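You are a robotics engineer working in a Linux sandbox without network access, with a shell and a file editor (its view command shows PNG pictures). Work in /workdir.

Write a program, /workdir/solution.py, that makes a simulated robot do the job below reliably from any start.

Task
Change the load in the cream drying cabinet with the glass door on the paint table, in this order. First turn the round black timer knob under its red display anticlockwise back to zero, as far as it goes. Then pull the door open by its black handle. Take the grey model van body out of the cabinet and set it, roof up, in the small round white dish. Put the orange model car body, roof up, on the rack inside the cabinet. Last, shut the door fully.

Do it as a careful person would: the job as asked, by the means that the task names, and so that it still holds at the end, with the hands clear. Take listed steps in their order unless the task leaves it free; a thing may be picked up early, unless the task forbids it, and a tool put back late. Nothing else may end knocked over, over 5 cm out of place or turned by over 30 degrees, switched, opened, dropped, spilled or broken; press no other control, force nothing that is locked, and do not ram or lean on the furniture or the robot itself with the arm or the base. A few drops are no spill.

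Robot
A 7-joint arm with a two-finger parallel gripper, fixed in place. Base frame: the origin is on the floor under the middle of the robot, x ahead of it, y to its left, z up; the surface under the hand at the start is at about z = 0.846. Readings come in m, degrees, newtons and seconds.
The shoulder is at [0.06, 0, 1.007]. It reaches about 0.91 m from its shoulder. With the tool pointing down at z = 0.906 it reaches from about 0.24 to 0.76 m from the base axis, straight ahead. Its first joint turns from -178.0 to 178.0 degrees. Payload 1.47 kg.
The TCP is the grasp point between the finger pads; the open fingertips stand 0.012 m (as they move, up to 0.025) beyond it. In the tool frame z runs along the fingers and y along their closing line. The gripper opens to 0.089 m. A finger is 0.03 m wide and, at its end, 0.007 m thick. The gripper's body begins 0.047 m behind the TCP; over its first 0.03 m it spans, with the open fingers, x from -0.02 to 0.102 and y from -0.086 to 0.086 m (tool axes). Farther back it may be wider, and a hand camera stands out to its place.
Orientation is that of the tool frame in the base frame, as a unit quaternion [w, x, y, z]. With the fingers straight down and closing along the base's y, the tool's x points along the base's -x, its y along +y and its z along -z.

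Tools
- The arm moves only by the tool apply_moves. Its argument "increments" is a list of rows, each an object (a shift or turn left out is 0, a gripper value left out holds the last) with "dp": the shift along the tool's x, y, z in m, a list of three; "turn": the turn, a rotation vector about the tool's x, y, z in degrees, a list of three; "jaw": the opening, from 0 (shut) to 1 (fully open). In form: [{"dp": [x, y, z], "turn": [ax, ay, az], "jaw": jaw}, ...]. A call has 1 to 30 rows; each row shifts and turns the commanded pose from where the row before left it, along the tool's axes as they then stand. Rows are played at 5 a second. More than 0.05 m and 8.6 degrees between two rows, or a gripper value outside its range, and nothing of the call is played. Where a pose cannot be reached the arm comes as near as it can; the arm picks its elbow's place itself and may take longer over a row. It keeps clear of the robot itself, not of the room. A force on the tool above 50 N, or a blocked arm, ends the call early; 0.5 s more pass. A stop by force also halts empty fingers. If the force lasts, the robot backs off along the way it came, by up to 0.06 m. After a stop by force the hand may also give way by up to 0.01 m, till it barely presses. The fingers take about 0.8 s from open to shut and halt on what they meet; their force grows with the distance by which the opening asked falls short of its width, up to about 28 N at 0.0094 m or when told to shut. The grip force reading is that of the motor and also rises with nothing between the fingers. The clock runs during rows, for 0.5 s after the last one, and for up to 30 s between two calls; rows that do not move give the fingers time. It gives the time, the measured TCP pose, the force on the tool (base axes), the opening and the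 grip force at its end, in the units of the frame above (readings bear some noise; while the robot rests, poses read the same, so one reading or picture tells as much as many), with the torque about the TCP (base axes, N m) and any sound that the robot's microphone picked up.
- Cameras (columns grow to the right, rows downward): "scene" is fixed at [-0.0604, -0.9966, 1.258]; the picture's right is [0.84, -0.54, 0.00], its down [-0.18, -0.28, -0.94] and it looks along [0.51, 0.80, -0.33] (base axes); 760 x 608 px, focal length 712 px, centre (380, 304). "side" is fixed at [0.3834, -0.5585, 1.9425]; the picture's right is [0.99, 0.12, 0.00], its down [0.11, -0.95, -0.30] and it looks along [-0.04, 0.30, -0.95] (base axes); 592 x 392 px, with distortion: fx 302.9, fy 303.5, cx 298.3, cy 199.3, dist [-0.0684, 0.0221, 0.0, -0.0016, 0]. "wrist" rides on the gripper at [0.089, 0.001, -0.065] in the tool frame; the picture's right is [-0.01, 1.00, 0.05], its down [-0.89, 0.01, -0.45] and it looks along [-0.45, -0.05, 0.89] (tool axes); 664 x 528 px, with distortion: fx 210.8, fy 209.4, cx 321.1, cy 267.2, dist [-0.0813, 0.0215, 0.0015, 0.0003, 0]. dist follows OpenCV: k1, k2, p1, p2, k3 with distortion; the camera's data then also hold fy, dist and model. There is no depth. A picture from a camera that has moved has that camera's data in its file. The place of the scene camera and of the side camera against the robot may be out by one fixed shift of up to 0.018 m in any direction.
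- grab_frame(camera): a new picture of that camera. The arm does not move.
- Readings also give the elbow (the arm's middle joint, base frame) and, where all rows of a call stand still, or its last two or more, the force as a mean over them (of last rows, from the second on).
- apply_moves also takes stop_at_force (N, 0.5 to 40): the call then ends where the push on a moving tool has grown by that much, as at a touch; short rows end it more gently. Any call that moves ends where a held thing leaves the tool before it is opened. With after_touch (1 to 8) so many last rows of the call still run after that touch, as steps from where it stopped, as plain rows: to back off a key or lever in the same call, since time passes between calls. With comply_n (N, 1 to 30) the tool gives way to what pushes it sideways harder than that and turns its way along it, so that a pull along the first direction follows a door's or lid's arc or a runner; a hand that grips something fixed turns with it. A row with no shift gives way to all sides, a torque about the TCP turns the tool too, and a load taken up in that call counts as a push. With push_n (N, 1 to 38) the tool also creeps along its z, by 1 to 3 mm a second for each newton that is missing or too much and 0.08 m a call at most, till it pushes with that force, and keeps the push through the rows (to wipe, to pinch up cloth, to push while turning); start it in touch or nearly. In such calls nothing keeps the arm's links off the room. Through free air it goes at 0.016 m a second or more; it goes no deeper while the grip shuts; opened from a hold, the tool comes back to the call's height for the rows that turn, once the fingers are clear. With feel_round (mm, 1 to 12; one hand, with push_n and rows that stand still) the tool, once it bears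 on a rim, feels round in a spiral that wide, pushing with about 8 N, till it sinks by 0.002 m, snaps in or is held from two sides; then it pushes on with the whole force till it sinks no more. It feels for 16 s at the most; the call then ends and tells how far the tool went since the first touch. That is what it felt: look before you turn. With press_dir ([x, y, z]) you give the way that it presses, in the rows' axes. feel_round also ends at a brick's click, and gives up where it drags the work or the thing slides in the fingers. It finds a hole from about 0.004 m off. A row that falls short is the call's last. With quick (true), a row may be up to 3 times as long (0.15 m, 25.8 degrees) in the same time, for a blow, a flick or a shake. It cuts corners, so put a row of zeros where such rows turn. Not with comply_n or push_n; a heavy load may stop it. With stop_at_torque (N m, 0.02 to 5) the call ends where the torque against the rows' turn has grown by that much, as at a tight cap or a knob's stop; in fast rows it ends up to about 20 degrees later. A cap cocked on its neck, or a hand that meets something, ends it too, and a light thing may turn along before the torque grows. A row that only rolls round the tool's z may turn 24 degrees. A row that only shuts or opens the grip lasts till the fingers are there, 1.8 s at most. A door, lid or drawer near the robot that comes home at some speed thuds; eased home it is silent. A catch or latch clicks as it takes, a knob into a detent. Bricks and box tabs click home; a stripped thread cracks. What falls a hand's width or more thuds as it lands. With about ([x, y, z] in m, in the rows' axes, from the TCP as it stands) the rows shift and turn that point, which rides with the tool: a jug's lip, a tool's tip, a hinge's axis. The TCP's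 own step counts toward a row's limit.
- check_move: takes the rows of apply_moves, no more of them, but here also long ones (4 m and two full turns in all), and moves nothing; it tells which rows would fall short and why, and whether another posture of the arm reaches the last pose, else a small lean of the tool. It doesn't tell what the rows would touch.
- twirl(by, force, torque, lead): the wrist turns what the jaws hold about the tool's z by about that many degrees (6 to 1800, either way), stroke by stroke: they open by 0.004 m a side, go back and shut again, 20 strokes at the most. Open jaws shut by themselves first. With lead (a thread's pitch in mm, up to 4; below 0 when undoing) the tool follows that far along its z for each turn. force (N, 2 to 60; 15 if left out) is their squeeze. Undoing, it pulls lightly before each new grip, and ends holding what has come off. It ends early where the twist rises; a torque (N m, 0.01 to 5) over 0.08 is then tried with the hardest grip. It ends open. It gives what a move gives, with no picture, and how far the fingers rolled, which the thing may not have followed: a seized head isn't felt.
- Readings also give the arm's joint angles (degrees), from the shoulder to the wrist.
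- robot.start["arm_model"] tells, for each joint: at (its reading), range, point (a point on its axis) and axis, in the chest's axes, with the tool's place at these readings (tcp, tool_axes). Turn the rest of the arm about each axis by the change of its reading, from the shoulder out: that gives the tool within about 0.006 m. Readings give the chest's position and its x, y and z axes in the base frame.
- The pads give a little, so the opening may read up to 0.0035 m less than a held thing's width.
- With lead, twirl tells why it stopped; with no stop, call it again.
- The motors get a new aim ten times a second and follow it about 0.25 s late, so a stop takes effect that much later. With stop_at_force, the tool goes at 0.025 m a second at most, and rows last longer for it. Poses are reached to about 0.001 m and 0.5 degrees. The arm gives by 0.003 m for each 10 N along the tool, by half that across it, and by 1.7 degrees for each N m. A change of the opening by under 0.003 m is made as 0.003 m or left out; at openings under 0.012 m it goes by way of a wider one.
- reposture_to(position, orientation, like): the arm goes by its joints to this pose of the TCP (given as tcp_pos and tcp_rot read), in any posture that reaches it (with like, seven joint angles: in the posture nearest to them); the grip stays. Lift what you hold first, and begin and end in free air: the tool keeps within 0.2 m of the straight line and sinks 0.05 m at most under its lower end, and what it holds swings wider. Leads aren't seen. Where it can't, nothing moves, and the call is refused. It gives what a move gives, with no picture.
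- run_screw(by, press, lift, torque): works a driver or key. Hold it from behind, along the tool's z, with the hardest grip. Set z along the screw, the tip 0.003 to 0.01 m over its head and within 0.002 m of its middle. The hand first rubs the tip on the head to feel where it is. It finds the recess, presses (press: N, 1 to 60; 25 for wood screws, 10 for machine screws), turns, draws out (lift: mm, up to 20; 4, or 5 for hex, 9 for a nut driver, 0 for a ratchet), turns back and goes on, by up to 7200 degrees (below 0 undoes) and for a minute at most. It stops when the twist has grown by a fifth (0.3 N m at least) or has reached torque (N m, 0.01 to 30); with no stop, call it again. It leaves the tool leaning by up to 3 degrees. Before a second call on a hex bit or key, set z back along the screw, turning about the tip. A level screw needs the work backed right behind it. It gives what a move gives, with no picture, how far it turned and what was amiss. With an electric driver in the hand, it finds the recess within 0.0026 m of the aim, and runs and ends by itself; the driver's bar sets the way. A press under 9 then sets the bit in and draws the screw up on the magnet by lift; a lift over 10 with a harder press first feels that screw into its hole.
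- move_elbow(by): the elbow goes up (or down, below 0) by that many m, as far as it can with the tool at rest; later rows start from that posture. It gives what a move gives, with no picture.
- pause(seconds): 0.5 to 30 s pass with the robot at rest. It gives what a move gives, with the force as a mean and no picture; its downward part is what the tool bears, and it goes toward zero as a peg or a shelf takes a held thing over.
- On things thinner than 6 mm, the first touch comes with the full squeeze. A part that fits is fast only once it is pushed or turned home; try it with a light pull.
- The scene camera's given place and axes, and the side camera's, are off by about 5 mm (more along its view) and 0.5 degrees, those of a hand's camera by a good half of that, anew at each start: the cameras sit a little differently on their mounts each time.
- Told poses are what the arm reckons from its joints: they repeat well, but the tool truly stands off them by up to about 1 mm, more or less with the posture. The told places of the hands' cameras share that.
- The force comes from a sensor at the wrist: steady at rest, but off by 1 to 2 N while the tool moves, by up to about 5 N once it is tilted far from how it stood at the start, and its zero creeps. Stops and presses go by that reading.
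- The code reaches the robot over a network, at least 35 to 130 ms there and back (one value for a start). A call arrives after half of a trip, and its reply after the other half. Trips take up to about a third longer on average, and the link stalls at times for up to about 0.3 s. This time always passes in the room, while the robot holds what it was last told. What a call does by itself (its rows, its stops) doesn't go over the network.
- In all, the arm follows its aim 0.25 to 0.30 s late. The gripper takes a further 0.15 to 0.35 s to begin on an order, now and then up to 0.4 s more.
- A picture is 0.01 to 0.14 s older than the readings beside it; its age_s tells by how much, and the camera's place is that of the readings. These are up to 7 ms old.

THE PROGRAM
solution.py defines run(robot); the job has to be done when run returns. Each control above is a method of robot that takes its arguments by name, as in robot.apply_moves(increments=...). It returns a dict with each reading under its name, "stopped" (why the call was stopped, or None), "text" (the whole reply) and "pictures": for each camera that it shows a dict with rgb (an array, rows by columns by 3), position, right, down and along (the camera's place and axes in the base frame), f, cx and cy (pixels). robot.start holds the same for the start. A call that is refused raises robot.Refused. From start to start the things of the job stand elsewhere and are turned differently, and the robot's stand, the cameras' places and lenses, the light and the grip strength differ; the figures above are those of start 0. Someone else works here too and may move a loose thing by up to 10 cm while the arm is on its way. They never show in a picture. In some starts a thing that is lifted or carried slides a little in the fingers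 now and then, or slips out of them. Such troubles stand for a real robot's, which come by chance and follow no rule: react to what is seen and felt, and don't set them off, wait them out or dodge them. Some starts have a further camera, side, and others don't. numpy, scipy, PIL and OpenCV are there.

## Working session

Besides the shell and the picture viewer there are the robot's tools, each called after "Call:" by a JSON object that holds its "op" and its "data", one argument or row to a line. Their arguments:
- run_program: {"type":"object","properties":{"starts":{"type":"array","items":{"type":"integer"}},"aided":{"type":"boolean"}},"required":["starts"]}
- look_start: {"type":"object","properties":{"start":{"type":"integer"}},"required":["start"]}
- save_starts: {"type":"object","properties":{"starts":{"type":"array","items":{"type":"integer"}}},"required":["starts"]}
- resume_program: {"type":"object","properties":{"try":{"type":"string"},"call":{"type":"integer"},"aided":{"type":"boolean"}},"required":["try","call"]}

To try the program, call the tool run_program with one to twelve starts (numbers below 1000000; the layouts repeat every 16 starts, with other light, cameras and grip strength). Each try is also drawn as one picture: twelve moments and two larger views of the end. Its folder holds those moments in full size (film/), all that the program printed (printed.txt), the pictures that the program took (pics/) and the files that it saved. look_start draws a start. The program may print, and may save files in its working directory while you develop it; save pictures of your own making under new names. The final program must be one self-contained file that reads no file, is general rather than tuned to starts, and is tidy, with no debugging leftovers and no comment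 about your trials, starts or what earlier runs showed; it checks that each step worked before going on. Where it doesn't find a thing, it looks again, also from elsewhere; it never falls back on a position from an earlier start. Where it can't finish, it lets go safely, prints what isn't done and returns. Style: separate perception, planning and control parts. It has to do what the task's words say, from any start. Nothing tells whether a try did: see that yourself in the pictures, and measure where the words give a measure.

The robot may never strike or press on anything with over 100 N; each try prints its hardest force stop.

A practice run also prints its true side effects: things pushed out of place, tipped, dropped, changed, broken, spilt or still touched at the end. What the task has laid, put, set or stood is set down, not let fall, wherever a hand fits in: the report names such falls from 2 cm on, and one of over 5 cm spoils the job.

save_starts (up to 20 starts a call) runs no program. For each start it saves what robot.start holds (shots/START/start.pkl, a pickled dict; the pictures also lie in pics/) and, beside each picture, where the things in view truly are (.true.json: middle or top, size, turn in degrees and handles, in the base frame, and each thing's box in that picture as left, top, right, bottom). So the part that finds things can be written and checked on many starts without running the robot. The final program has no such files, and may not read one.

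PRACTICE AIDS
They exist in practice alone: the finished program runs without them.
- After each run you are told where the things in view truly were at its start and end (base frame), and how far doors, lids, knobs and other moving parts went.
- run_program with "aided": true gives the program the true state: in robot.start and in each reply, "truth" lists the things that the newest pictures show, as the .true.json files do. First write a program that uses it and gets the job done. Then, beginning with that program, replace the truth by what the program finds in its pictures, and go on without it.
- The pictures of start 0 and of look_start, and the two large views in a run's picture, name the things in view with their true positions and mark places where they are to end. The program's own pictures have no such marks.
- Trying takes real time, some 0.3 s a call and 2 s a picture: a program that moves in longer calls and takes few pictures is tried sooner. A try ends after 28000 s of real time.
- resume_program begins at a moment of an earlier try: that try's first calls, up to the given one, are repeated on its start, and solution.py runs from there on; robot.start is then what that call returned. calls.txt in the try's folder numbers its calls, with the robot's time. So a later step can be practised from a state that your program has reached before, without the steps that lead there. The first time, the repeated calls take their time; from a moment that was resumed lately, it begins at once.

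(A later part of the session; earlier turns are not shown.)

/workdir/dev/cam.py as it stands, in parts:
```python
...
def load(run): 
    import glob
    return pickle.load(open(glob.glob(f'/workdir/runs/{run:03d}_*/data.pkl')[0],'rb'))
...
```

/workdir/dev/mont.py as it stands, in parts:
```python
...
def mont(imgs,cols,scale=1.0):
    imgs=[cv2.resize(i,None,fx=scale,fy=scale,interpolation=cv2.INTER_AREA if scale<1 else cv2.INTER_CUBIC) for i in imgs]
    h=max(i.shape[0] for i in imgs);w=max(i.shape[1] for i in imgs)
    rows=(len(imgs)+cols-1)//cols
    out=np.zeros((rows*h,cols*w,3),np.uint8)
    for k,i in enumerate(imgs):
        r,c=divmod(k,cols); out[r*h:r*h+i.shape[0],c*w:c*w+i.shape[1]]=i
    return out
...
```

```bash
cd /workdir && cat src/d_steps.py src/e_ctrl.py
```

```text
def crampedness(gap, roomy=0.015):
    return max(0.0, 1 - gap / roomy)


def pad_reach(width, tilt):
    """How far the pads reach beyond the TCP in a direction tilted from the tool's axis."""
    tilt = np.radians(tilt)
    return fingertip(width) * np.cos(tilt) + FINGER_HALF_WIDTH * abs(np.sin(tilt))


def look_options(scene, lens, eyes, target):
    """Poses that put the hand camera at one of the eyes, the target in the free part of its view."""
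    blocks, options = scene.blocks(), []
    for (rank, eye), roll, lean in product(enumerate(eyes), range(0, 360, 45), (6, 19)):
        sight = unit(target - eye)
        pose = (shift(*eye) @ aimed(heading(sight), np.degrees(np.arcsin(-sight[2])))
                @ turn(z=roll) @ turn(y=lean) @ shift(*-lens))
        if hand_clearance(blocks, [pose], JAW_TRAVEL) > 0.035:
            options.append(Option(0.2 * rank + 0.4 * (1 + pose[2, 2]), [pose], blocks))
    return options


def knob_options(scene, stroke):
    """Ways to pinch the knob and turn it back, the hand leaning away from the door."""
    options = []
    beside = scene.door_blocks(scene.door) + [Block(scene.cabinet, (-1, -1, -1), (1, 1, 0.02))]
    for roll, tilt in product(range(0, 360, 15), (-25, -15, 0, 15, 25)):
        hold = shift(-0.003 - pad_reach(2 * KNOB_RADIUS, tilt), 0,
                     fingertip(2 * KNOB_RADIUS) * np.sin(np.radians(tilt))) @ aimed(0, tilt)
        way = [scene.cabinet @ shift(z=KNOB_HEIGHT) @ turn(x=roll - angle) @ hold
               for angle in np.linspace(0, stroke, 9)]
        way = [way[0] @ shift(z=-0.07)] + way + [way[-1] @ shift(z=-0.07)]
        gap = hand_clearance(beside, way, JAW_TRAVEL)
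        if gap > 0.008 and hand_clearance(scene.blocks(["knob"]), way, JAW_TRAVEL) > 0.002:
            cost = 2 * crampedness(gap, 0.025) + abs(tilt) / 100
            options.append(Option(cost, way, scene.blocks()))
    return options


def door_options(scene, goal):
    """Ways to take the handle and swing the door from where it is to an angle."""
    options, others = [], scene.blocks(["door"])
    angles = np.linspace(scene.door, goal, int(abs(goal - scene.door) / 8) + 2)
    for (pitch, roll), height in product(((30, 0), (45, 0), (58, 0), (25, 180), (38, 180)),
                                         (HANDLE[2] + 0.008,)):
        hold = (shift(-0.007 - pad_reach(HANDLE_WIDTH, pitch), HANDLE[1], height)
                @ aimed(0, pitch) @ turn(z=roll))
        way = [door_frame(scene.cabinet, angle) @ hold for angle in angles]
        off = [door_frame(scene.cabinet, angle) @ shift(-0.055, 0, 0.01) @ hold
               for angle in (scene.door, goal)]
        way = off[:1] + way + off[1:]
        gap = hand_clearance(others, way, HANDLE_WIDTH + 0.025)
        if gap > 0.005:
            options.append(Option(abs(pitch - 35) / 100, way, others, goal))
    return options


@dataclass
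class Grip:
    """A way to hold a shell."""
    cost: float
    pick: np.ndarray  # the tool's pose as the jaws shut
    held: np.ndarray  # the tool's pose in the shell's frame once they have
    width: float
    opening: float


@dataclass
class Transfer:
    """A shell's move: the tool's ways to it, with it and away from it."""
    grip: Grip
    target: np.ndarray
    way_in: list
    carry: list
    way_out: list


def pinch(width, pitch, offset, height):
    """The tool's pose against a shell's foot, with the pads' lowest corner at a height."""
    slant = np.radians(pitch)
    ahead = fingertip(width) * np.cos(slant) - FINGER_HALF_WIDTH * np.cos(slant) * np.sin(slant)
    return shift(-offset - ahead, 0, height + pad_reach(width, 90 - pitch)) @ aimed(0, pitch)


def foot(shell, pose):
    """The level frame under a shell's middle, x along its length."""
    height = np.abs(pose[2, :3]) @ shell.size
    return shift(*pose[:3, 3] - (0, 0, height / 2)) @ turn(z=heading(pose[:, 0]))


def flank_grips(shell, pose):
    """Grips across a shell.  A skewed one turns it square to the jaws as they shut."""
    base = foot(shell, pose)
    width = np.abs(base[:3, 1] @ pose[:3, :3]) @ shell.size
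    heights = [h for h in (0.004, 0.011) if h < 2 * (pose[2, 3] - base[2, 3]) - 0.014]
    for end, skew, pitch, offset, height in product(
            (0, 180), (0, -18, 18, -34, 34), (22, 30, 38, 41, 44, 47, 52, 65, 90),
            (0, 0.009, 0.017, 0.024), heights):
        hold = pinch(width, pitch, offset, height)
        pick = base @ turn(z=end) @ shift(-offset) @ turn(z=skew) @ shift(offset) @ hold
        yield Grip(20 * offset + abs(skew) / 20, pick, inverse(pose) @ base @ turn(z=end) @ hold,
                   width, width + 0.018 + abs(skew) * 0.0006)


def end_grips(shell, pose):
    """Grips from nose to tail, with which a shell can be rolled over."""
    for side, pitch in product((-90, 90), (52, 60, 142, 150)):
        pick = foot(shell, pose) @ turn(z=side) @ pinch(shell.size[0], pitch, 0, 0.003)
        yield Grip(0.0, pick, inverse(pose) @ pick, shell.size[0], JAW_MAX)


def way_from(scene, tool, resting):
    """The tool's way from a resting shell into free air: up, or out through the doorway."""
    if not scene.inside(resting):
        return [tool, scene.moved(tool, up=0.012), scene.moved(tool, up=0.05)]
    depth = scene.local(resting)[0]
    return [tool] + [scene.moved(tool, back, 0.007) for back in (0, 0.055, depth + 0.07)]


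def way_cost(scene, shell, way, opening):
    """How cramped a way is for the hand; infinite where it would touch something."""
    gap = hand_clearance(scene.things([shell]), way[:2], opening)
    if gap > 0.003:
        gap = hand_clearance(scene.things([shell]), way, opening)
    if gap <= 0.003 or hand_clearance(scene.supports(), way, opening) < 0.0018:
        return np.inf
    return 1.5 * crampedness(gap, 0.012)


def carry_way(scene, shell, grip, start, goal):
    """A low way between two poses on which the hand and its load touch nothing, or None."""
    blocks = scene.blocks([shell])
    corners = np.array(list(product((-0.5, 0, 0.5), (-0.5, 0.5), (-0.5, 0.5)))) * shell.size
    load = np.c_[apply(inverse(grip.held), corners), np.zeros(len(corners))]
    lowest = min(start[2, 3], goal[2, 3])
    for rise, back in product((0, 0.04), (0, 0.04, 0.09)):
        way = [start] + [scene.moved(pose, back, lowest + rise - pose[2, 3])
                         for pose in (start, goal)] + [goal]
        tools = np.array(subdivide(way, 0.01, 5))
        if min(clearance(blocks, place_balls(tools, load), 0).min(),
               hand_clearance(blocks, way, grip.width)) > 0.01:
            return way
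    return None


def transfer_options(scene, shell, grips, targets):
    """Ways to move a shell from where it is to one of the targets, given as (cost, pose)."""
    pose, pairs, options = scene.shells[shell], [], []
    for grip in sorted(grips, key=lambda grip: grip.cost):
        if len(pairs) > 150 or (len(pairs) > 20 and grip.cost > 0.8):
            break
        leave = way_from(scene, grip.pick, pose)
        cost = grip.cost + way_cost(scene, shell, leave, grip.opening)
        for extra, target in targets if np.isfinite(cost) else []:
            arrive = way_from(scene, target @ grip.held, target)
            swing = np.linalg.norm(step_between(grip.pick, arrive[0])[1])
            total = cost + extra + swing / 400 + way_cost(
                scene, shell, arrive, min(grip.width + JAW_RELEASE, JAW_MAX))
            if np.isfinite(total):
                pairs.append((total, grip, target, leave, arrive))
    for cost, grip, target, leave, arrive in sorted(pairs, key=lambda pair: pair[0])[:60]:
        across = carry_way(scene, shell, grip, leave[-1], arrive[-1])
        if across:
            carry = leave[1:] + across[1:-1] + arrive[:0:-1]
            options.append(Option(cost, leave[::-1] + carry + arrive, scene.blocks([shell]),
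                                  Transfer(grip, target, leave[::-1], carry, arrive)))
    return options


def resting(shell, frame, x, y, z, yaw, roll=0):
    """The pose of a shell that rests at a place in a frame, rolled onto one of its faces."""
    lie = turn(z=yaw) @ turn(x=roll)
    return frame @ shift(x, y, z + np.abs(lie[2, :3]) @ shell.size / 2) @ lie


def dish_targets(scene, shell):
    return [(0.0, resting(shell, scene.dish, 0, 0, DISH_FLOOR, yaw)) for yaw in range(0, 360, 20)]


def rack_targets(scene, shell, depths):
    return [(0.15 * rank, resting(shell, scene.cabinet, depth, RACK_MIDDLE - 0.01, RACK_TOP, yaw))
            for (rank, depth), yaw in product(enumerate(depths), (0, 180))]


def table_targets(scene, shell, roll=0, yaws=(0, 180, 45, 225, -45, 135)):
    """Free places in front of the doorway."""
    poses = [resting(shell, scene.cabinet, x, y, 0, yaw, roll)
             for x, y, yaw in product((-0.12, -0.2), (0.14, 0.04, -0.06), yaws)]
    return [(0.0, pose) for pose in poses
            if clearance(scene.things([shell]), pose[None, :3, 3], 0.06) > 0]


# =============================================================================
# Control
# =============================================================================

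class Arm:
    """The robot's controls in terms of poses, and its latest readings."""

    def __init__(self, robot, chain):
        self.robot, self.chain = robot, chain
        self.reading = robot.start
        self.aim = self.pose  # the commanded pose, from which the next rows count

    @property
    def pose(self):
        pose = shift(*self.reading["tcp_pos"])
        pose[:3, :3] = Rotation.from_quat(np.roll(self.reading["tcp_rot"], -1)).as_matrix()
        return pose

    @property
    def posture(self):
        return np.radians(self.reading["joint angles"])

    @property
    def opening(self):
        return self.reading["grip_width"]

    @property
    def force(self):
        return np.array(self.reading.get("mean force", self.reading["contact_force"]))

    def play(self, rows, **options):
        """Play one call's rows; tells whether all of them ran in full."""
        self.reading = self.robot.apply_moves(increments=rows, **options)
        whole = not self.reading["stopped"] and "out of reach" not in self.reading["text"]
        for row in rows:
            self.aim = self.aim @ shift(*row.get("dp", ())) @ turn(*row.get("turn", ()))
        if not whole or "comply_n" in options:
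            self.aim = self.pose
        return whole

    def move(self, way, speed=0.15, spin=35, **options):
        """Go through poses at a speed in m/s and degrees/s; tells whether nothing stopped it."""
        poses = subdivide([self.aim] + list(way), speed / 5, spin / 5)
        steps = [step_between(start, end) for start, end in zip(poses, poses[1:])]
        rows = [{"dp": move.tolist(), "turn": angle.tolist()} for move, angle in steps
                if np.linalg.norm(move) > 1e-6 or np.linalg.norm(angle) > 1e-4]
        return all(self.play(rows[first:first + 30], **options) for first in range(0, len(rows), 30))

    def set_jaws(self, opening):
        self.play([{"jaw": float(np.clip(opening / JAW_MAX, 0, 1))}, {}, {}])

    def holds(self, width):
        return width - 0.007 < self.opening < width + 0.006

    def rest(self):
        self.reading = self.robot.pause(seconds=0.5)

    def take_posture(self, posture, like=None):
        """Go by the joints to a posture; tells whether the robot did."""
        pose = self.chain.forward(posture[None])[0][0]
        try:
            self.reading = self.robot.reposture_to(
                position=pose[:3, 3].tolist(),
                orientation=np.roll(Rotation.from_matrix(pose[:3, :3]).as_quat(), 1).tolist(),
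                like=np.degrees(posture if like is None else like).tolist())
        except self.robot.Refused:
            return False
        self.aim = self.pose if self.reading["stopped"] else pose
        return not self.reading["stopped"]


class Pilot:
    """Brings the empty hand through free air to where a step begins."""

    def __init__(self, arm, planner):
        self.arm, self.planner = arm, planner

    def reach(self, scene, options):
        """Go to the beginning of the best option and give it, or None if none can be done."""
        arm = self.arm
        if abs(arm.opening - JAW_TRAVEL) > 0.004:
            arm.set_jaws(JAW_TRAVEL)
        for _ in range(4):
            choice = self.planner.choose(scene, arm.aim, arm.posture, options)
            if choice is None:
                return None
            option, approach = choice
            if approach.posture is not None and not self.change_posture(scene, option, approach):
                option.cost += 0.3
            elif arm.move(approach.way):
                return option
            else:
                self.withdraw(scene)
        return None

    def change_posture(self, scene, option, approach):
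        """Rise to a perch and take the approach's posture; tells whether the way is then open."""
        arm, planner, blocks = self.arm, self.planner, scene.blocks()
        self.rise(scene)
        legs = planner.route(arm.posture, approach.posture, blocks)
        if legs is None or not all(arm.take_posture(leg) for leg in legs):
            return False
        like = approach.posture
        for _ in range(3):
            cost, there = planner.follow(arm.posture[None], approach.way, blocks)
            if np.isfinite(cost[0] + planner.follow(there, option.way, option.blocks)[0][0]):
                return True
            like = like + approach.posture - arm.posture
            if not arm.take_posture(approach.posture, like):
                break
        return False

    def rise(self, scene):
        """Go up above everything, if the arm's posture allows it."""
        arm = self.arm
        for way in self.planner.ascents(scene, arm.aim):
            if np.isfinite(self.planner.follow(arm.posture[None], way, scene.blocks(), True)[0][0]):
                arm.move(way[1:])
                return

    def withdraw(self, scene):
        """Back the hand out of wherever it has stopped, by the roomiest short way."""
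        arm, pose, blocks = self.arm, self.arm.aim, scene.blocks(list(scene.shells))
        depth = scene.local(pose)[0]
        if depth > -0.07:
            ways = [[scene.moved(pose, up=up), scene.moved(pose, depth + 0.1, up)]
                    for up in (0.004, 0)]
        else:
            ways = [[scene.moved(pose, up=0.05)], [pose @ shift(z=-0.05)],
                    [scene.moved(pose, 0.04, 0.01)]]
        room = [hand_clearance(blocks, subdivide([pose] + way, 0.01, 5)[2:], arm.opening)
                for way in ways]
        arm.move(ways[int(np.argmax(np.minimum(room, 0.01)))], speed=0.06)
```

```bash
cd /workdir && cat src/f_job.py dev/spy.py dev/truth_eyes.py dev/cam.py dev/tr.py dev/mont.py
```

```text
# =============================================================================
# The job
# =============================================================================

class Job:
    DOOR_OPEN, DOOR_ENOUGH = 92, 80
    TOUCH = 4.0  # N

    def __init__(self, robot):
        chain = Chain(robot.start)
        self.arm = Arm(robot, chain)
        self.pilot = Pilot(self.arm, Planner(chain))
        self.eyes = Eyes(robot, self.arm.pose)
        self.scene = None

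    # ---- looking

    def glance(self):
        """A picture from the hand camera where it is."""
        self.arm.rest()
        return self.eyes.wrist(self.arm.pose)

    def look(self, eyes, target):
        """Pictures (one or none) from one of some places; both are in the cabinet's frame."""
        cabinet = self.scene.cabinet
        options = look_options(self.scene, self.eyes.lens, apply(cabinet, eyes),
                               apply(cabinet, target))
        return [self.glance()] if self.pilot.reach(self.scene, options) else []

    def look_into_cabinet(self):
        views = []
        for y in (0.08, 0.2):
            views += self.look([(-0.15, y, 0.19), (-0.19, y, 0.2)], (0.08, RACK_MIDDLE, 0.1))
        return views

    def look_at_table(self, x, y, height=0.19):
        """Pictures of a spot on the table from two sides."""
        views = []
        for side in (1, -1):
            eyes = [(x + 0.5 * height * np.cos(a), y + 0.5 * height * np.sin(a), height + rise)
                    for rise in (0, 0.07, 0.16) for a in np.radians([120 * side, 150 * side])]
            views += self.look(eyes, (x, y, 0.01))
        return views

    def locate_cabinet(self):
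        self.scene = Scene(self.eyes.guess_cabinet())
        self.scene.door = 25
        views = self.look([(-0.3, 0.1, 0.38)], (0, 0.1, 0.12))
        self.scene.cabinet, self.scene.door = self.eyes.fit_cabinet(views, self.scene.cabinet)
        views += self.look([(-0.27, 0.22, 0.22), (-0.3, 0.2, 0.3)], (0, 0.1, 0.13))
        views += self.look([(-0.19, -0.07, 0.19), (-0.22, -0.08, 0.25)], (0, 0.05, 0.13))
        self.scene.cabinet, self.scene.door = self.eyes.fit_cabinet(views, self.scene.cabinet)

    def survey(self):
        views = [self.eyes.fixed("scene")]
        for y in (0.1, -0.2):
            views += self.look([(-0.25, y, 0.38), (-0.2, y / 2, 0.42)], (-0.18, y, 0))
        self.scene.dish = self.eyes.find_dish(views, self.scene)
        self.scene.shells[CAR] = self.eyes.find_shell(views, self.scene, CAR)

    def locate_dish(self):
        views = self.look_at_table(*self.scene.local(self.scene.dish)[:2], 0.22)
        self.scene.dish = self.eyes.find_dish(views, self.scene)

    def locate_shell(self, shell):
        last = self.scene.shells.get(shell)
        if last is None or self.scene.inside(last):
            views = self.look_into_cabinet()
        else:
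            views = self.look_at_table(*self.scene.local(last)[:2])
        self.scene.shells[shell] = self.eyes.find_shell(views, self.scene, shell)
        return self.scene.shells[shell]

    # ---- the timer

    def zero_timer(self):
        arm = self.arm
        for _ in range(5):
            option = (self.pilot.reach(self.scene, knob_options(self.scene, 70))
                      or self.pilot.reach(self.scene, knob_options(self.scene, 35)))
            if option is None:
                raise Trouble("the hand can't get at the knob")
            before = self.eyes.knob_angle(self.glance(), self.scene.cabinet)
            at_stop = False
            if arm.move(option.way[1:2], stop_at_force=8):
                arm.set_jaws(0)
                if arm.holds(2 * KNOB_RADIUS):
                    at_stop = self.turn_knob(option.way[1:-1], before)
                arm.set_jaws(JAW_TRAVEL)
            arm.move([arm.aim @ shift(z=-0.07)], speed=0.1)
            after = self.eyes.knob_angle(self.glance(), self.scene.cabinet)
            if at_stop and abs(after) < 6:
                return
        raise Trouble("the knob doesn't come to its stop at zero")

    def turn_knob(self, way, setting):
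        """Turn the held knob along a way; tells whether it came to its stop."""
        arm, axis = self.arm, self.scene.cabinet @ shift(z=KNOB_HEIGHT)
        hold = inverse(axis) @ way[0]
        stroke = np.linalg.norm(step_between(way[0], way[-1])[1])
        for _ in range(8):
            done = np.linalg.norm(step_between(way[0], arm.aim)[1])
            near = done > setting - 9
            goal = stroke if near else min(stroke, setting - 7)
            arc = [axis @ turn(x=-angle) @ hold for angle in np.linspace(done, goal, 6)[1:]]
            whole = arm.move(arc, spin=5 if near else 14, stop_at_torque=0.35 if near else 0.6)
            if not whole and np.linalg.norm(step_between(way[0], arm.pose)[1]) > setting - 2:
                return True
            if whole and goal == stroke:
                break
        return False

    # ---- the door

    def swing_door(self, goals):
        """Take the handle and swing the door to the first of some angles that the arm can do."""
        arm, scene = self.arm, self.scene
        option = next(filter(None, (self.pilot.reach(scene, door_options(scene, goal))
                                    for goal in goals)), None)
        if option is None:
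            raise Trouble("the hand can't get at the door's handle")
        expected, scene.door = scene.door, self.eyes.door_angle([self.glance()], scene)
        if abs(scene.door - expected) > 4:
            return
        hold = inverse(door_frame(scene.cabinet, expected)) @ option.way[1]
        off = inverse(option.way[1]) @ option.way[0]
        arm.set_jaws(HANDLE_WIDTH + 0.025)
        if arm.move([door_frame(scene.cabinet, scene.door) @ hold], stop_at_force=self.TOUCH):
            arm.set_jaws(0)
            if arm.holds(HANDLE_WIDTH + 0.002):
                self.follow_arc(hold, option.details)
            arm.set_jaws(HANDLE_WIDTH + 0.025)
        arm.move([arm.aim @ off], speed=0.08)
        scene.door = self.eyes.door_angle([self.glance()], scene)

    def follow_arc(self, hold, goal):
        """Lead the held handle round the hinge; at zero, ease the door home and press it."""
        arm, scene = self.arm, self.scene

        def arc(start, end):
            angles = np.linspace(start, end, int(abs(end - start) / 3) + 2)[1:]
            return [door_frame(scene.cabinet, angle) @ hold for angle in angles]

        if arm.move(arc(scene.door, max(goal, 3)), speed=0.07, comply_n=8) and goal == 0:
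            arm.move(arc(3, -2), speed=0.008, stop_at_force=15)
        hand = apply(inverse(door_frame(scene.cabinet, 0)), arm.pose[:3, 3])
        scene.door = max(0.0, wrap(heading(hold[:, 3]) - heading(hand)))

    def open_door(self):
        for _ in range(6):
            self.swing_door([goal for goal in (self.DOOR_OPEN, 84, 65, 45, 30)
                             if goal > self.scene.door + 3])
            if self.scene.door > self.DOOR_ENOUGH:
                return
        raise Trouble("the door doesn't open")

    def shut_door(self):
        for _ in range(6):
            self.swing_door([0] + [goal for goal in (25, 45, 65) if goal < self.scene.door - 5])
            if self.scene.door < 1:
                return
        raise Trouble("the door doesn't shut")

    # ---- the shells

    def transfer(self, shell, grips, targets):
        """Try to move a shell to one of the targets; False if there is no way to."""
        scene = self.scene
        option = self.pilot.reach(scene, transfer_options(scene, shell, grips, targets))
        if option is None:
            return False
        if self.pick(shell, option.details) and self.carry(shell, option.details):
            self.set_down(shell, option.details)
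        return True

    def pick(self, shell, plan):
        """Take hold of a shell, unless it is no longer where it was seen."""
        arm, scene = self.arm, self.scene
        if abs(arm.opening - plan.grip.opening) > 0.003:
            arm.set_jaws(plan.grip.opening)
        arm.move(plan.way_in[:-2], speed=0.08)
        if (self.eyes.shell_in_place(self.glance(), scene, shell)
                and arm.move(plan.way_in[-2:], speed=0.025, stop_at_force=self.TOUCH)
                and self.eyes.shell_in_place(self.glance(), scene, shell)):
            arm.set_jaws(0)
            if arm.holds(plan.grip.width):
                return True
            arm.set_jaws(plan.grip.opening)
        self.pilot.withdraw(scene)
        return False

    def carry(self, shell, plan):
        """Bring the held shell over its target; tells whether it is still held there."""
        arm, scene = self.arm, self.scene
        arm.move(plan.carry[:-1], speed=0.08, spin=30)
        self.glance()
        if scene.dish is not None:
            scene.dish = self.eyes.find_dish([], scene)
        if arm.holds(plan.grip.width) and not arm.reading["stopped"]:
            return True
        scene.shells[shell] = arm.pose @ inverse(plan.grip.held)
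        arm.set_jaws(JAW_TRAVEL)
        self.pilot.withdraw(scene)
        return False

    def set_down(self, shell, plan):
        arm, scene = self.arm, self.scene
        arm.move(plan.way_out[1:2], speed=0.025, stop_at_force=self.TOUCH)
        arm.move([scene.moved(plan.way_out[0], up=-0.004)], speed=0.005, stop_at_force=3)
        scene.shells[shell] = arm.pose @ inverse(plan.grip.held)
        arm.set_jaws(plan.grip.width + JAW_RELEASE)
        arm.move(plan.way_out[1:], speed=0.06)

    def unload_van(self):
        scene = self.scene
        self.locate_dish()
        for _ in range(6):
            pose = self.locate_shell(VAN)
            if np.linalg.norm(pose[:2, 3] - scene.dish[:2, 3]) < 0.02 and pose[2, 2] > 0.98:
                return
            if pose[2, 2] < 0.9:
                raise Trouble("tipped")
            grips = list(flank_grips(VAN, pose))
            if not (self.transfer(VAN, grips, dish_targets(scene, VAN))
                    or self.transfer(VAN, grips, rack_targets(scene, VAN, (0.04,))
                                     if scene.inside(pose) else table_targets(scene, VAN))):
                raise Trouble("the hand can't get at the van")
        raise Trouble("the van doesn't get into the dish")

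    def load_car(self):
        scene = self.scene
        for _ in range(6):
            pose = self.locate_shell(CAR)
            if scene.inside(pose) and scene.local(pose)[0] > 0.065 and pose[2, 2] > 0.98:
                return
            if pose[2, 2] < 0.9:
                raise Trouble("tipped")
            grips = list(flank_grips(CAR, pose))
            if not (self.transfer(CAR, grips, rack_targets(scene, CAR, (0.09, 0.08)))
                    or self.transfer(CAR, grips, rack_targets(scene, CAR, (0.04, 0.033, 0.027)))
                    or self.transfer(CAR, grips, table_targets(scene, CAR))):
                raise Trouble("the hand can't get at the car")
        raise Trouble("the car doesn't get onto the rack")


def run(robot):
    job = Job(robot)
    steps = [("find the cabinet", job.locate_cabinet),
             ("look over the table", job.survey),
             ("turn the timer to zero", job.zero_timer),
             ("open the door", job.open_door),
             ("set the van in the dish", job.unload_van),
             ("put the car on the rack", job.load_car),
             ("shut the door", job.shut_door)]
    for number, (_, step) in enumerate(steps):
        try:
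            step()
        except Trouble as trouble:
            print(f"Stopped: {trouble}. Not done: {', '.join(name for name, _ in steps[number:])}.")
            break
    job.pilot.rise(job.scene)

import pickle, time
class Spy:
    def __init__(s,r,quiet=False): s.r=r; s.start=r.start; s.Refused=r.Refused; s.log=[]; s.pics=[]; s.last=r.start; s.tag=''; s.n=0; s.quiet=quiet
    def __getattr__(s,name):
        def f(**k):
            s.n+=1
            try: L=getattr(s.r,name)(**k)
            except s.r.Refused as e: print(f'  #{s.n}',name,'REFUSED',np.round(s.last['joint angles']),np.round(k.get('like',0)),str(e)[:30]); raise
            if name=='grab_frame':
                d=dict(L['pictures'][k['camera']]); d.update(cam=k['camera'],tag=s.tag,n=s.n,truth=L.get('truth'),reading={a:b for a,b in s.last.items() if a not in('pictures','truth')}); s.pics.append(d)
            elif 'tcp_pos' in L:
                s.last=L; s.log.append((name,k,{a:b for a,b in L.items() if a!='pictures'}))
                std=('stopped','text','t','tcp_pos','tcp_rot','contact_force','ft_torque','grip_width','finger_force','joint angles','elbow','chest position','chest axes','truth','pictures',"joints allow a turn about the tool's z of")
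                if L['stopped'] or 'heard' in L or 'out of reach' in L['text']: print(f'  #{s.n}',(L['stopped'] or '')[:70],L.get('heard',''),'OUT OF REACH'*('out of reach' in L['text']))
                print(f'  #{s.n}',name[:5],L['t'],L['tcp_pos'],'q',[round(x) for x in L['joint angles']],'F',L['contact_force'],'T',L['ft_torque'],'w',L['grip_width'],L['finger_force'],L['stopped'] or '',{a:b for a,b in L.items() if a not in std} or '', 'dq %.1f'%np.abs(np.array(k['like'])-L['joint angles']).max() if 'like' in k else '',file=open('calls.log','a'))
            return L
        return f
    def save(s): pickle.dump((s.log,s.pics),open('data.pkl','wb'))
def things(t): return {x['name']:x for x in (t if isinstance(t,list) else t['things'])}
def true_cab(T):
    k=np.array(T['drying cabinet timer']['pivot']); h=np.array(T['drying cabinet door']['pivot'])
    return shift(*k-[0,0,.12])@turn(z=heading(h-k)-heading(HINGE))

NAMES={VAN:'primed van body shell',CAR:'wagon body shell'}
class Eyes:
    def __init__(s,robot,pose):
        s.r=robot; s.T=things(robot.start['truth']); s.lens=apply(inverse(pose),robot.start['pictures']['wrist']['position'])
    def fixed(s,c):
        import sys
        f=sys._getframe(); names=[]
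        while f: names.append(f.f_code.co_name); f=f.f_back
        s.r.tag='/'.join(n for n in names[::-1] if n in Job.__dict__ and n not in('glance','look'))
        s.T.update(things(s.r.grab_frame(camera=c)['truth']))
    def wrist(s,pose): return s.fixed('wrist')
    def guess_cabinet(s): return true_cab(s.T)
    def fit_cabinet(s,v,c): return true_cab(s.T),s.T['drying cabinet door']['now']
    def door_angle(s,v,sc): print('door',s.T['drying cabinet door']['now']); return s.T['drying cabinet door']['now']
    def knob_angle(s,v,c): print('knob',s.T['drying cabinet timer']['now']); return s.T['drying cabinet timer']['now']
    def find_dish(s,v,sc): t=s.T['decal dish']; p=shift(*t['centre'][:2],sc.cabinet[2,3]); print('dish',sc.local(p).round(3)); return p
    def find_shell(s,v,sc,sh):
        t=s.T[NAMES[sh]]; p=shift(*t['centre'])@turn(z=t['yaw'])@turn(x=t['tilt']); print(sh.name,sc.local(p).round(3),round(wrap(t['yaw']-heading(sc.cabinet[:,0]))),t['tilt']); return p
    def shell_in_place(s,v,sc,sh): return np.linalg.norm((s.find_shell(v,sc,sh)-sc.shells[sh])[:3,3])<.004
_run=run
_pick=Job.pick
def pick(self,shell,plan):
    print('PICK',shell.name,'pitch %.0f'%np.degrees(np.arcsin(-plan.grip.pick[2,2])),'gripcost %.2f'%plan.grip.cost,'to',self.scene.local(plan.target).round(3)); return _pick(self,shell,plan)
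Job.pick=pick
def run(robot):
    R=Spy(robot,True); t=time.process_time()
    import sys; out=sys.stdout; sys.stdout=open('out.log','w',buffering=1)
    try: _run(R)
    finally: R.save(); sys.stdout=out; print(*[l for l in open('out.log') if l.startswith('Stopped')],end=''); print('cpu',round(time.process_time()-t),'pics',len(R.pics))
import numpy as np,cv2,pickle,json
from base import *
from mont import mont
class Cam:
    def __init__(s,d):
        s.d=d; s.p=np.array(d['position'],float); s.R=Rot.from_matrix(np.c_[d['right'],d['down'],d['along']]).as_matrix()
        s.K=np.array([[d['f'],0,d['cx']],[0,d.get('fy',d['f']),d['cy']],[0,0,1.]]); s.D=np.array(d.get('dist',np.zeros(5)),float); s.rgb=d.get('rgb')
    def proj(s,P):
        X=(np.asarray(P,float).reshape(-1,3)-s.p)@s.R; x=X[:,0]/X[:,2];y=X[:,1]/X[:,2]; r=x*x+y*y; k1,k2,p1,p2,k3=s.D; g=1+r*(k1+r*(k2+r*k3))
        return np.c_[(x*g+2*p1*x*y+p2*(r+2*x*x))*s.K[0,0]+s.K[0,2]-.5,(y*g+p1*(r+2*y*y)+2*p2*x*y)*s.K[1,1]+s.K[1,2]-.5]
    def ray(s,uv):
        x=cv2.undistortPointsIter(np.asarray(uv,float).reshape(-1,1,2)+.5,s.K,s.D,None,None,(3,50,1e-9)).reshape(-1,2); d=np.c_[x,np.ones(len(x))]@s.R.T
        return d/np.linalg.norm(d,axis=1)[:,None]
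    def rect(s,o,a,b,ra,rb,res,grid=0):
        A=np.arange(ra[0],ra[1],res*np.sign(ra[1]-ra[0]));B=np.arange(rb[0],rb[1],res*np.sign(rb[1]-rb[0])); aa,bb=np.meshgrid(A,B)
        uv=s.proj(o+aa[...,None]*a+bb[...,None]*b).reshape(*aa.shape,2).astype(np.float32)
        im=cv2.remap(np.ascontiguousarray(s.rgb[:,:,::-1]),uv[...,0],uv[...,1],cv2.INTER_CUBIC)
        if grid:
            ov=im.copy()
            for g in np.arange(-1,1,grid):
                i=np.argmin(abs(A-g)); j=np.argmin(abs(B-g))
                if abs(A[i]-g)<res: cv2.line(ov,(i,0),(i,len(B)),(0,255,0),1); cv2.putText(im,f'{g*1e3:.0f}',(i+1,10),0,.35,(0,255,255),1);cv2.putText(ov,f'{g*1e3:.0f}',(i+1,10),0,.35,(0,255,255),1)
                if abs(B[j]-g)<res: cv2.line(ov,(0,j),(len(A),j),(0,255,0),1); cv2.putText(im,f'{g*1e3:.0f}',(0,j-2),0,.35,(0,255,255),1);cv2.putText(ov,f'{g*1e3:.0f}',(0,j-2),0,.35,(0,255,255),1)
            im=cv2.addWeighted(im,.7,ov,.3,0)
        return im
def load(run): 
    import glob
    return pickle.load(open(glob.glob(f'/workdir/runs/{run:03d}_*/data.pkl')[0],'rb'))
def things(t): return {x['name']:x for x in (t if isinstance(t,list) else t['things'])}
import json,glob,pickle
def truth(s):
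    out={}
    for f in glob.glob(f'/workdir/shots/{s}/pics/*.true.json'):
        for t in json.load(open(f))['things']: out[t['name']]=t
    return out
def start(s): return pickle.load(open(f'/workdir/shots/{s}/start.pkl','rb'))
import pickle,sys,numpy as np,cv2
def mont(imgs,cols,scale=1.0):
    imgs=[cv2.resize(i,None,fx=scale,fy=scale,interpolation=cv2.INTER_AREA if scale<1 else cv2.INTER_CUBIC) for i in imgs]
    h=max(i.shape[0] for i in imgs);w=max(i.shape[1] for i in imgs)
    rows=(len(imgs)+cols-1)//cols
    out=np.zeros((rows*h,cols*w,3),np.uint8)
    for k,i in enumerate(imgs):
        r,c=divmod(k,cols); out[r*h:r*h+i.shape[0],c*w:c*w+i.shape[1]]=i
    return out
if __name__=='__main__':
    for cam in ['scene','wrist','side']:
        for g in range(0,16,4):
            ims=[]
            for s in range(g,g+4):
                d=pickle.load(open(f'shots/{s}/start.pkl','rb'))
                if cam in d['pictures']:
                    im=np.ascontiguousarray(d['pictures'][cam]['rgb'][:,:,::-1]); cv2.putText(im,str(s),(10,30),0,1,(0,255,0),2); ims.append(im)
            cv2.imwrite(f'view/m_{cam}_{g}.png',mont(ims,2))
```

```bash
cd /workdir && cat > dev/show.py <<'EOF'
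import sys,pickle,glob,numpy as np,cv2
sys.path.insert(0,'/workdir/dev')
from mont import mont
def loadrun(name):
    return pickle.load(open(glob.glob(f'/workdir/runs/{name}/data.pkl')[0],'rb'))
if __name__=='__main__':
    log,pics=loadrun(sys.argv[1])
    idx=eval(sys.argv[2]) if len(sys.argv)>2 else range(len(pics))
    cols=int(sys.argv[3]) if len(sys.argv)>3 else 6
    sc=float(sys.argv[4]) if len(sys.argv)>4 else .45
    ims=[]
    for i in idx:
        p=pics[i]; im=np.ascontiguousarray(p['rgb'][:,:,::-1]).copy(); cv2.putText(im,f"{i} {p['tag'][-30:]}",(5,25),0,.8,(0,255,0),2); ims.append(im)
    cv2.imwrite('/workdir/view/m.png',mont(ims,cols,sc))
EOF
python3 dev/show.py 006_start0 "range(0,30)" 6 .42; ls runs; python3 -c "
import pickle
log,pics=pickle.load(open('runs/006_start0/data.pkl','rb'))
print(len(pics)); print({k:(v if k not in('rgb','truth','reading') else '..') for k,v in pics[0].items()})
for t in pics[0]['truth'] if isinstance(pics[0]['truth'],list) else pics[0]['truth']['things']: print(t)
"
```

```text
002_start1
003_start11
004_start11
005_start11
006_start0
006_start15
006_start2
006_start5
35
{'position': array([ 0.3187, -0.2366,  1.2264]), 'right': array([-0.069 ,  0.9971, -0.0322]), 'down': array([0.5478, 0.0648, 0.8342]), 'along': array([ 0.8338,  0.0399, -0.5506]), 'f': 210.8, 'cx': 321.1, 'cy': 267.2, 'fy': 209.4, 'dist': array([-0.0813,  0.0215,  0.0015,  0.0003,  0.    ]), 'model': 'radial', 'age_s': 0.024, 'rgb': '..', 'cam': 'wrist', 'tag': 'locate_cabinet', 'n': 4, 'truth': '..', 'reading': '..'}
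{'name': 'drying cabinet timer', 'centre': [0.619, -0.307, 0.966], 'handles': [[0.616, -0.307, 0.966]], 'moves': 'turns', 'axis': [1.0, 0.1, 0.0], 'pivot': [0.628, -0.306, 0.966], 'now': 60.0, 'shut_open': [0.0, 100.0]}
{'name': 'drying cabinet door', 'centre': [0.602, -0.14, 0.971], 'handles': [[0.577, -0.247, 0.971]], 'moves': 'turns', 'axis': [0.0, 0.0, -1.0], 'pivot': [0.583, -0.014, 0.946], 'now': 0.0, 'shut_open': [0.0, 110.0]}
{'name': 'primed van body shell', 'centre': [0.654, -0.167, 0.934], 'size': [0.073, 0.03, 0.028], 'yaw': 6.0, 'tilt': 0, 'foot_top_z': [0.92, 0.948]}
{'name': 'decal dish', 'centre': [0.555, -0.585, 0.862], 'size': [0.112, 0.109, 0.031], 'yaw': 96.0, 'tilt': 0, 'foot_top_z': [0.846, 0.877]}
{'name': 'wagon body shell', 'centre': [0.356, -0.593, 0.856], 'size': [0.08, 0.029, 0.019], 'yaw': 28.0, 'tilt': 0, 'foot_top_z': [0.846, 0.865]}
{'name': 'drying cabinet rack', 'top': [0.701, -0.132, 0.92], 'size': [0.21, 0.15], 'yaw': -84.0}
{'name': 'drying cabinet start button', 'centre': [0.627, -0.323, 0.896], 'handles': [[0.625, -0.323, 0.896]], 'moves': 'slides', 'axis': [1.0, 0.1, 0.0], 'now': -0.0, 'shut_open': [0.0, 0.002]}
{'name': 'drying cabinet', 'centre': [0.725, -0.17, 0.964], 'size': [0.34, 0.22, 0.235], 'yaw': -84.0, 'tilt': 0, 'foot_top_z': [0.846, 1.081]}
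```

View /workdir/view/m.png

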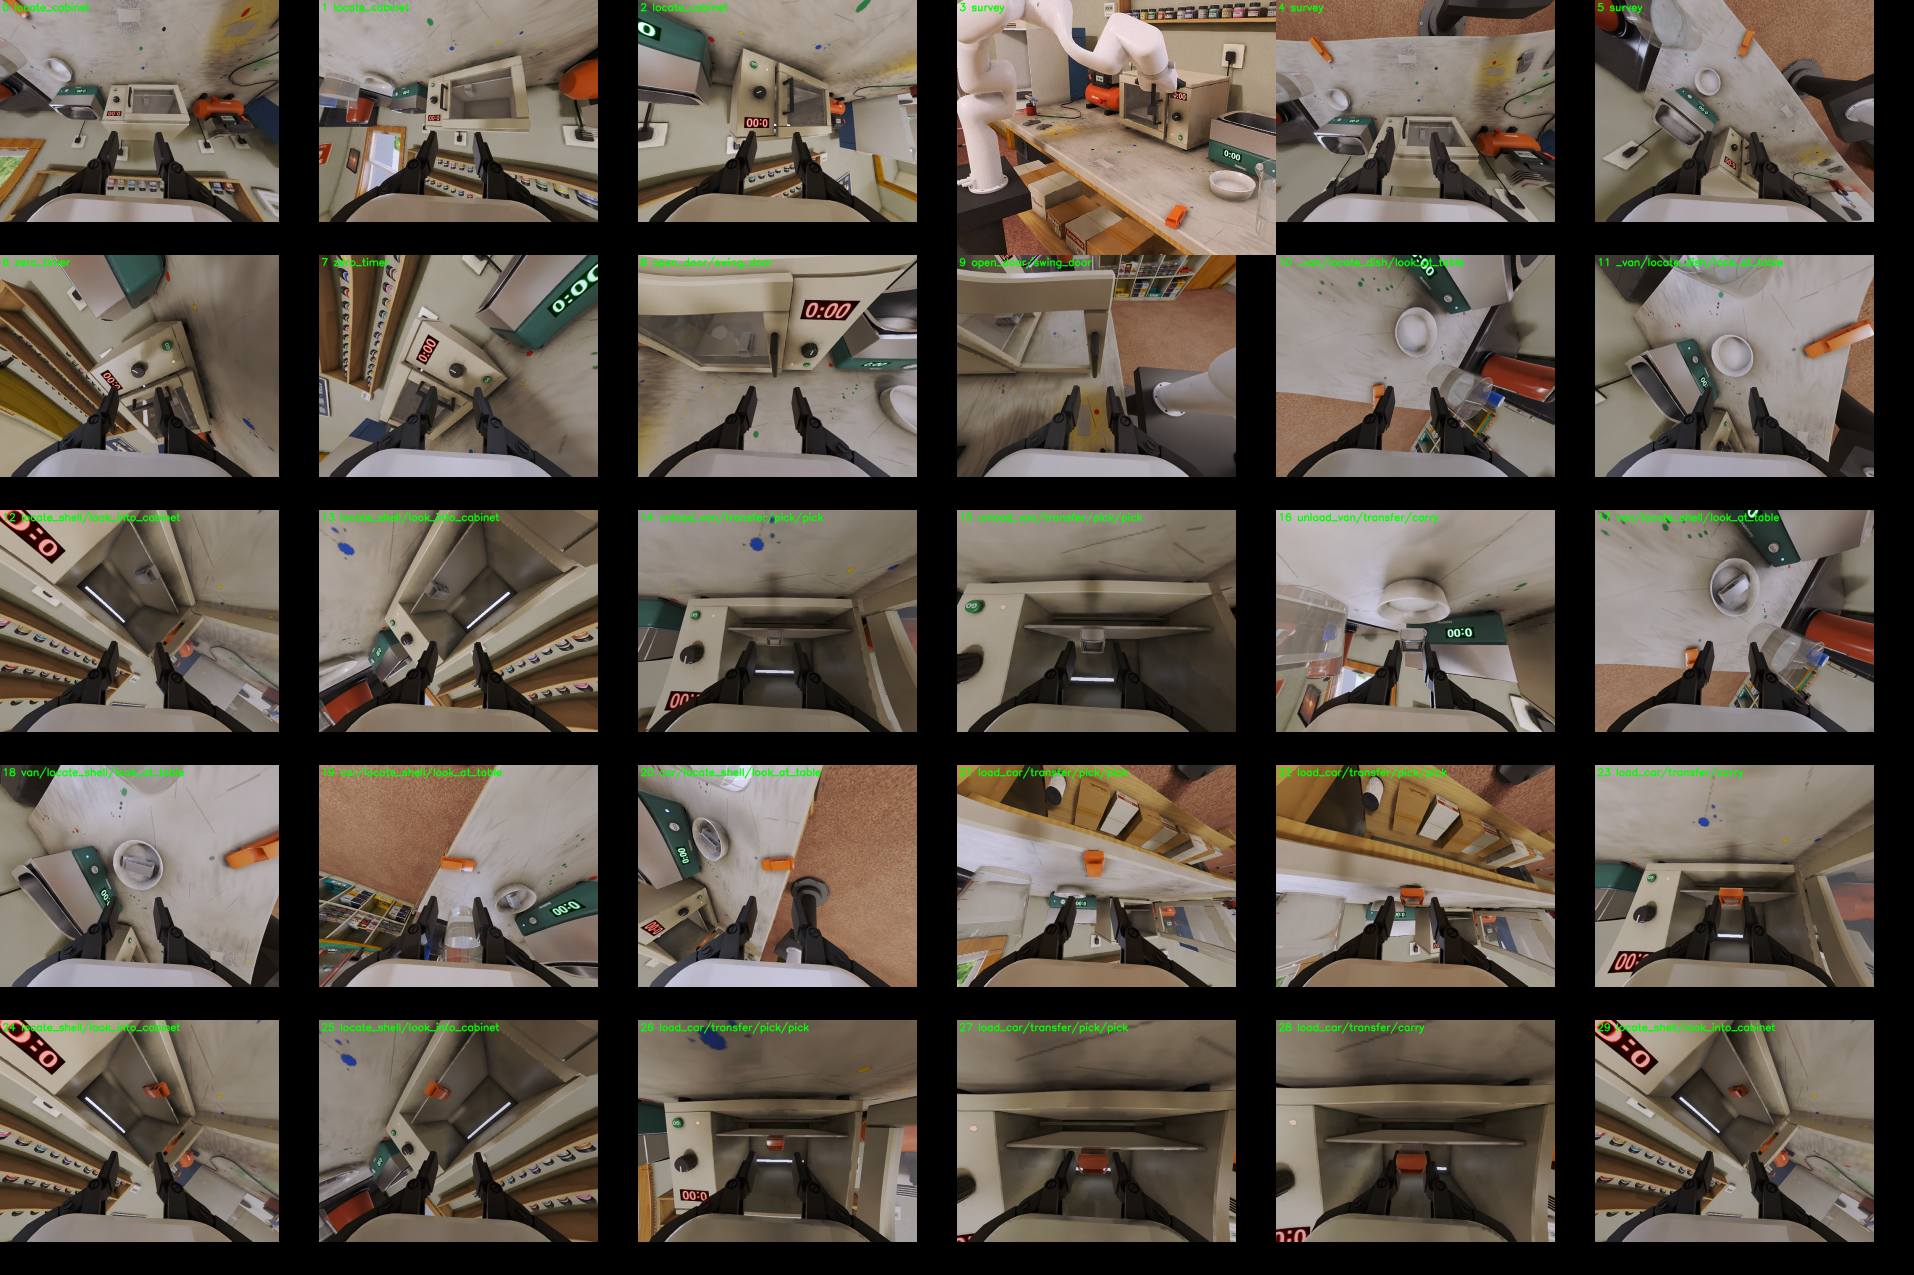

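```bash
cd /workdir && cat runs/006_start5/out.log | cut -c1-150 | tail -32; tail -12 runs/006_start5/calls.log | cut -c1-140; cat dev/t2.py
```

```text
car [-0.273  0.018  0.009] 165 0
knob 60.0
  #30  click 
  #31  click 
knob 0.0
knob 0.0
  #41 stopped in row 8: the torque grew by the amount asked; the commanded p  
knob 0.1
door 11.9
door 92.8
dish [-0.163 -0.273  0.   ]
van [0.04  0.134 0.088] 0 0
PICK van pitch 41 gripcost 0.34 to [-0.163 -0.273  0.021]
van [0.04  0.134 0.088] 0 0
van [0.04  0.134 0.088] 0 0
dish [-0.163 -0.273  0.   ]
  #90 stopped in row 17: the force on the tool changed by as much as was ask  
van [-0.163 -0.273  0.018] 7 0
car [-0.273  0.018  0.009] 165 0
PICK car pitch 47 gripcost 0.18 to [0.027 0.155 0.084]
car [-0.273  0.018  0.009] 165 0
car [-0.273  0.018  0.009] 165 0
dish [-0.163 -0.273  0.   ]
  #122 stopped in row 12: the force on the tool changed by as much as was ask  
car [0.027 0.155 0.083] 179 0
PICK car pitch 22 gripcost 0.00 to [0.08  0.155 0.084]
car [0.027 0.155 0.083] 179 0
car [0.027 0.155 0.083] 179 0
dish [-0.163 -0.273  0.   ]
  #154 stopped in row 12: the force on the tool changed by as much as was ask  
car [0.079 0.156 0.083] -180 0
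Stopped: the hand can't get at the door's handle. Not done: shut the door.
  #149 apply 271.7 [0.5212, -0.48, 0.9471] q [5, 56, -72, 121, -28, -49, -112] F [1.0, 0.9, -0.6] T [-0.09, 0.07, -0.27] w 0.0288 26.0  {'me
  #150 apply 275.5 [0.5204, -0.4791, 0.9537] q [5, 54, -72, 121, -29, -49, -112] F [1.0, 1.0, -1.1] T [-0.11, 0.06, -0.29] w 0.0288 26.4   
  #151 pause 276.6 [0.5198, -0.479, 0.9542] q [5, 54, -72, 121, -29, -49, -112] F [1.0, 1.0, -0.9] T [-0.11, 0.06, -0.29] w 0.0288 26.1  {'m
  #153 apply 279.6 [0.556, -0.519, 0.9538] q [-4, 56, -67, 107, -32, -44, -109] F [0.9, 0.9, -1.0] T [-0.11, 0.05, -0.28] w 0.0288 25.8   
  #154 apply 282.6 [0.5557, -0.519, 0.9468] q [-4, 58, -67, 108, -31, -44, -109] F [0.8, 0.9, -0.2] T [-0.11, 0.05, -0.26] w 0.0288 25.3 sto
  #155 apply 284.4 [0.5558, -0.519, 0.9468] q [-4, 58, -67, 108, -31, -44, -109] F [0.8, 0.7, -0.7] T [-0.1, 0.06, -0.25] w 0.0407 0.0  {'me
  #156 apply 287.8 [0.457, -0.4095, 0.9555] q [20, 51, -82, 142, -28, -57, -117] F [0.9, 0.7, -0.9] T [-0.11, 0.04, -0.26] w 0.0407 0.1   
  #157 apply 289.4 [0.4565, -0.4093, 0.9557] q [20, 51, -82, 142, -28, -57, -117] F [0.8, 0.6, -0.8] T [-0.1, 0.06, -0.24] w 0.0479 0.0  {'m
  #158 apply 291.6 [0.4713, -0.4045, 1.0643] q [13, 53, -100, 123, -58, -73, -143] F [0.3, 0.6, -0.9] T [-0.08, -0.01, -0.17] w 0.0479 0.0  
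  #159 pause 292.6 [0.4713, -0.4045, 1.0643] q [13, 53, -100, 123, -58, -73, -143] F [0.3, 0.5, -0.9] T [-0.07, -0.02, -0.16] w 0.0479 0.0  
  #161 apply 297.5 [0.4181, -0.4405, 1.0078] q [12, 16, -71, 145, -19, -43, -63] F [0.7, 0.6, -0.6] T [-0.08, 0.06, -0.24] w 0.0479 0.0   
  #162 pause 298.6 [0.4182, -0.4406, 1.0079] q [12, 16, -71, 145, -19, -43, -63] F [0.9, 0.8, -0.7] T [-0.1, 0.06, -0.26] w 0.0479 0.1  {'me
import sys,time
for f in ['src/a_common.py','src/c_plan.py','src/d_steps.py','dev/spy.py']: exec(open('/workdir/'+f).read())
import tr
def show(sc,P,st,sh,targets):
    t=time.time(); o=transfer_options(sc,sh,list(flank_grips(sh,sc.shells[sh])),targets); t1=time.time()
    now=np.radians(st['joint angles']); c=P.choose(sc,P.chain.forward(now[None])[0][0],now,o)
    return f"{len(o)} {t1-t:.1f}s {time.time()-t1:.1f}s "+('NONE' if c is None else f"pitch {np.degrees(np.arcsin(-c[0].details.grip.pick[2,2])):.0f} g{c[0].details.grip.cost:.2f} o{c[0].cost:.2f} a{c[1].cost:.2f} u{sc.local(c[0].details.target)[0]:.3f}")
for s in range(16):
    st=tr.start(s); T=tr.truth(s); cab=true_cab(T); sc=Scene(cab); sc.door=92; sc.dish=shift(*T['decal dish']['centre'][:2],cab[2,3]); P=Planner(Chain(st))
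    t=T['wagon body shell']; sc.shells[CAR]=shift(*t['centre'][:2],cab[2,3]+.0095)@turn(z=t['yaw'])
    sc.shells[VAN]=resting(VAN,cab,.04,.135,RACK_TOP,180)
    a=show(sc,P,st,VAN,dish_targets(sc,VAN)); del sc.shells[VAN]
    print(s,a,'|',show(sc,P,st,CAR,rack_targets(sc,CAR,(.04,.033,.027))))
```

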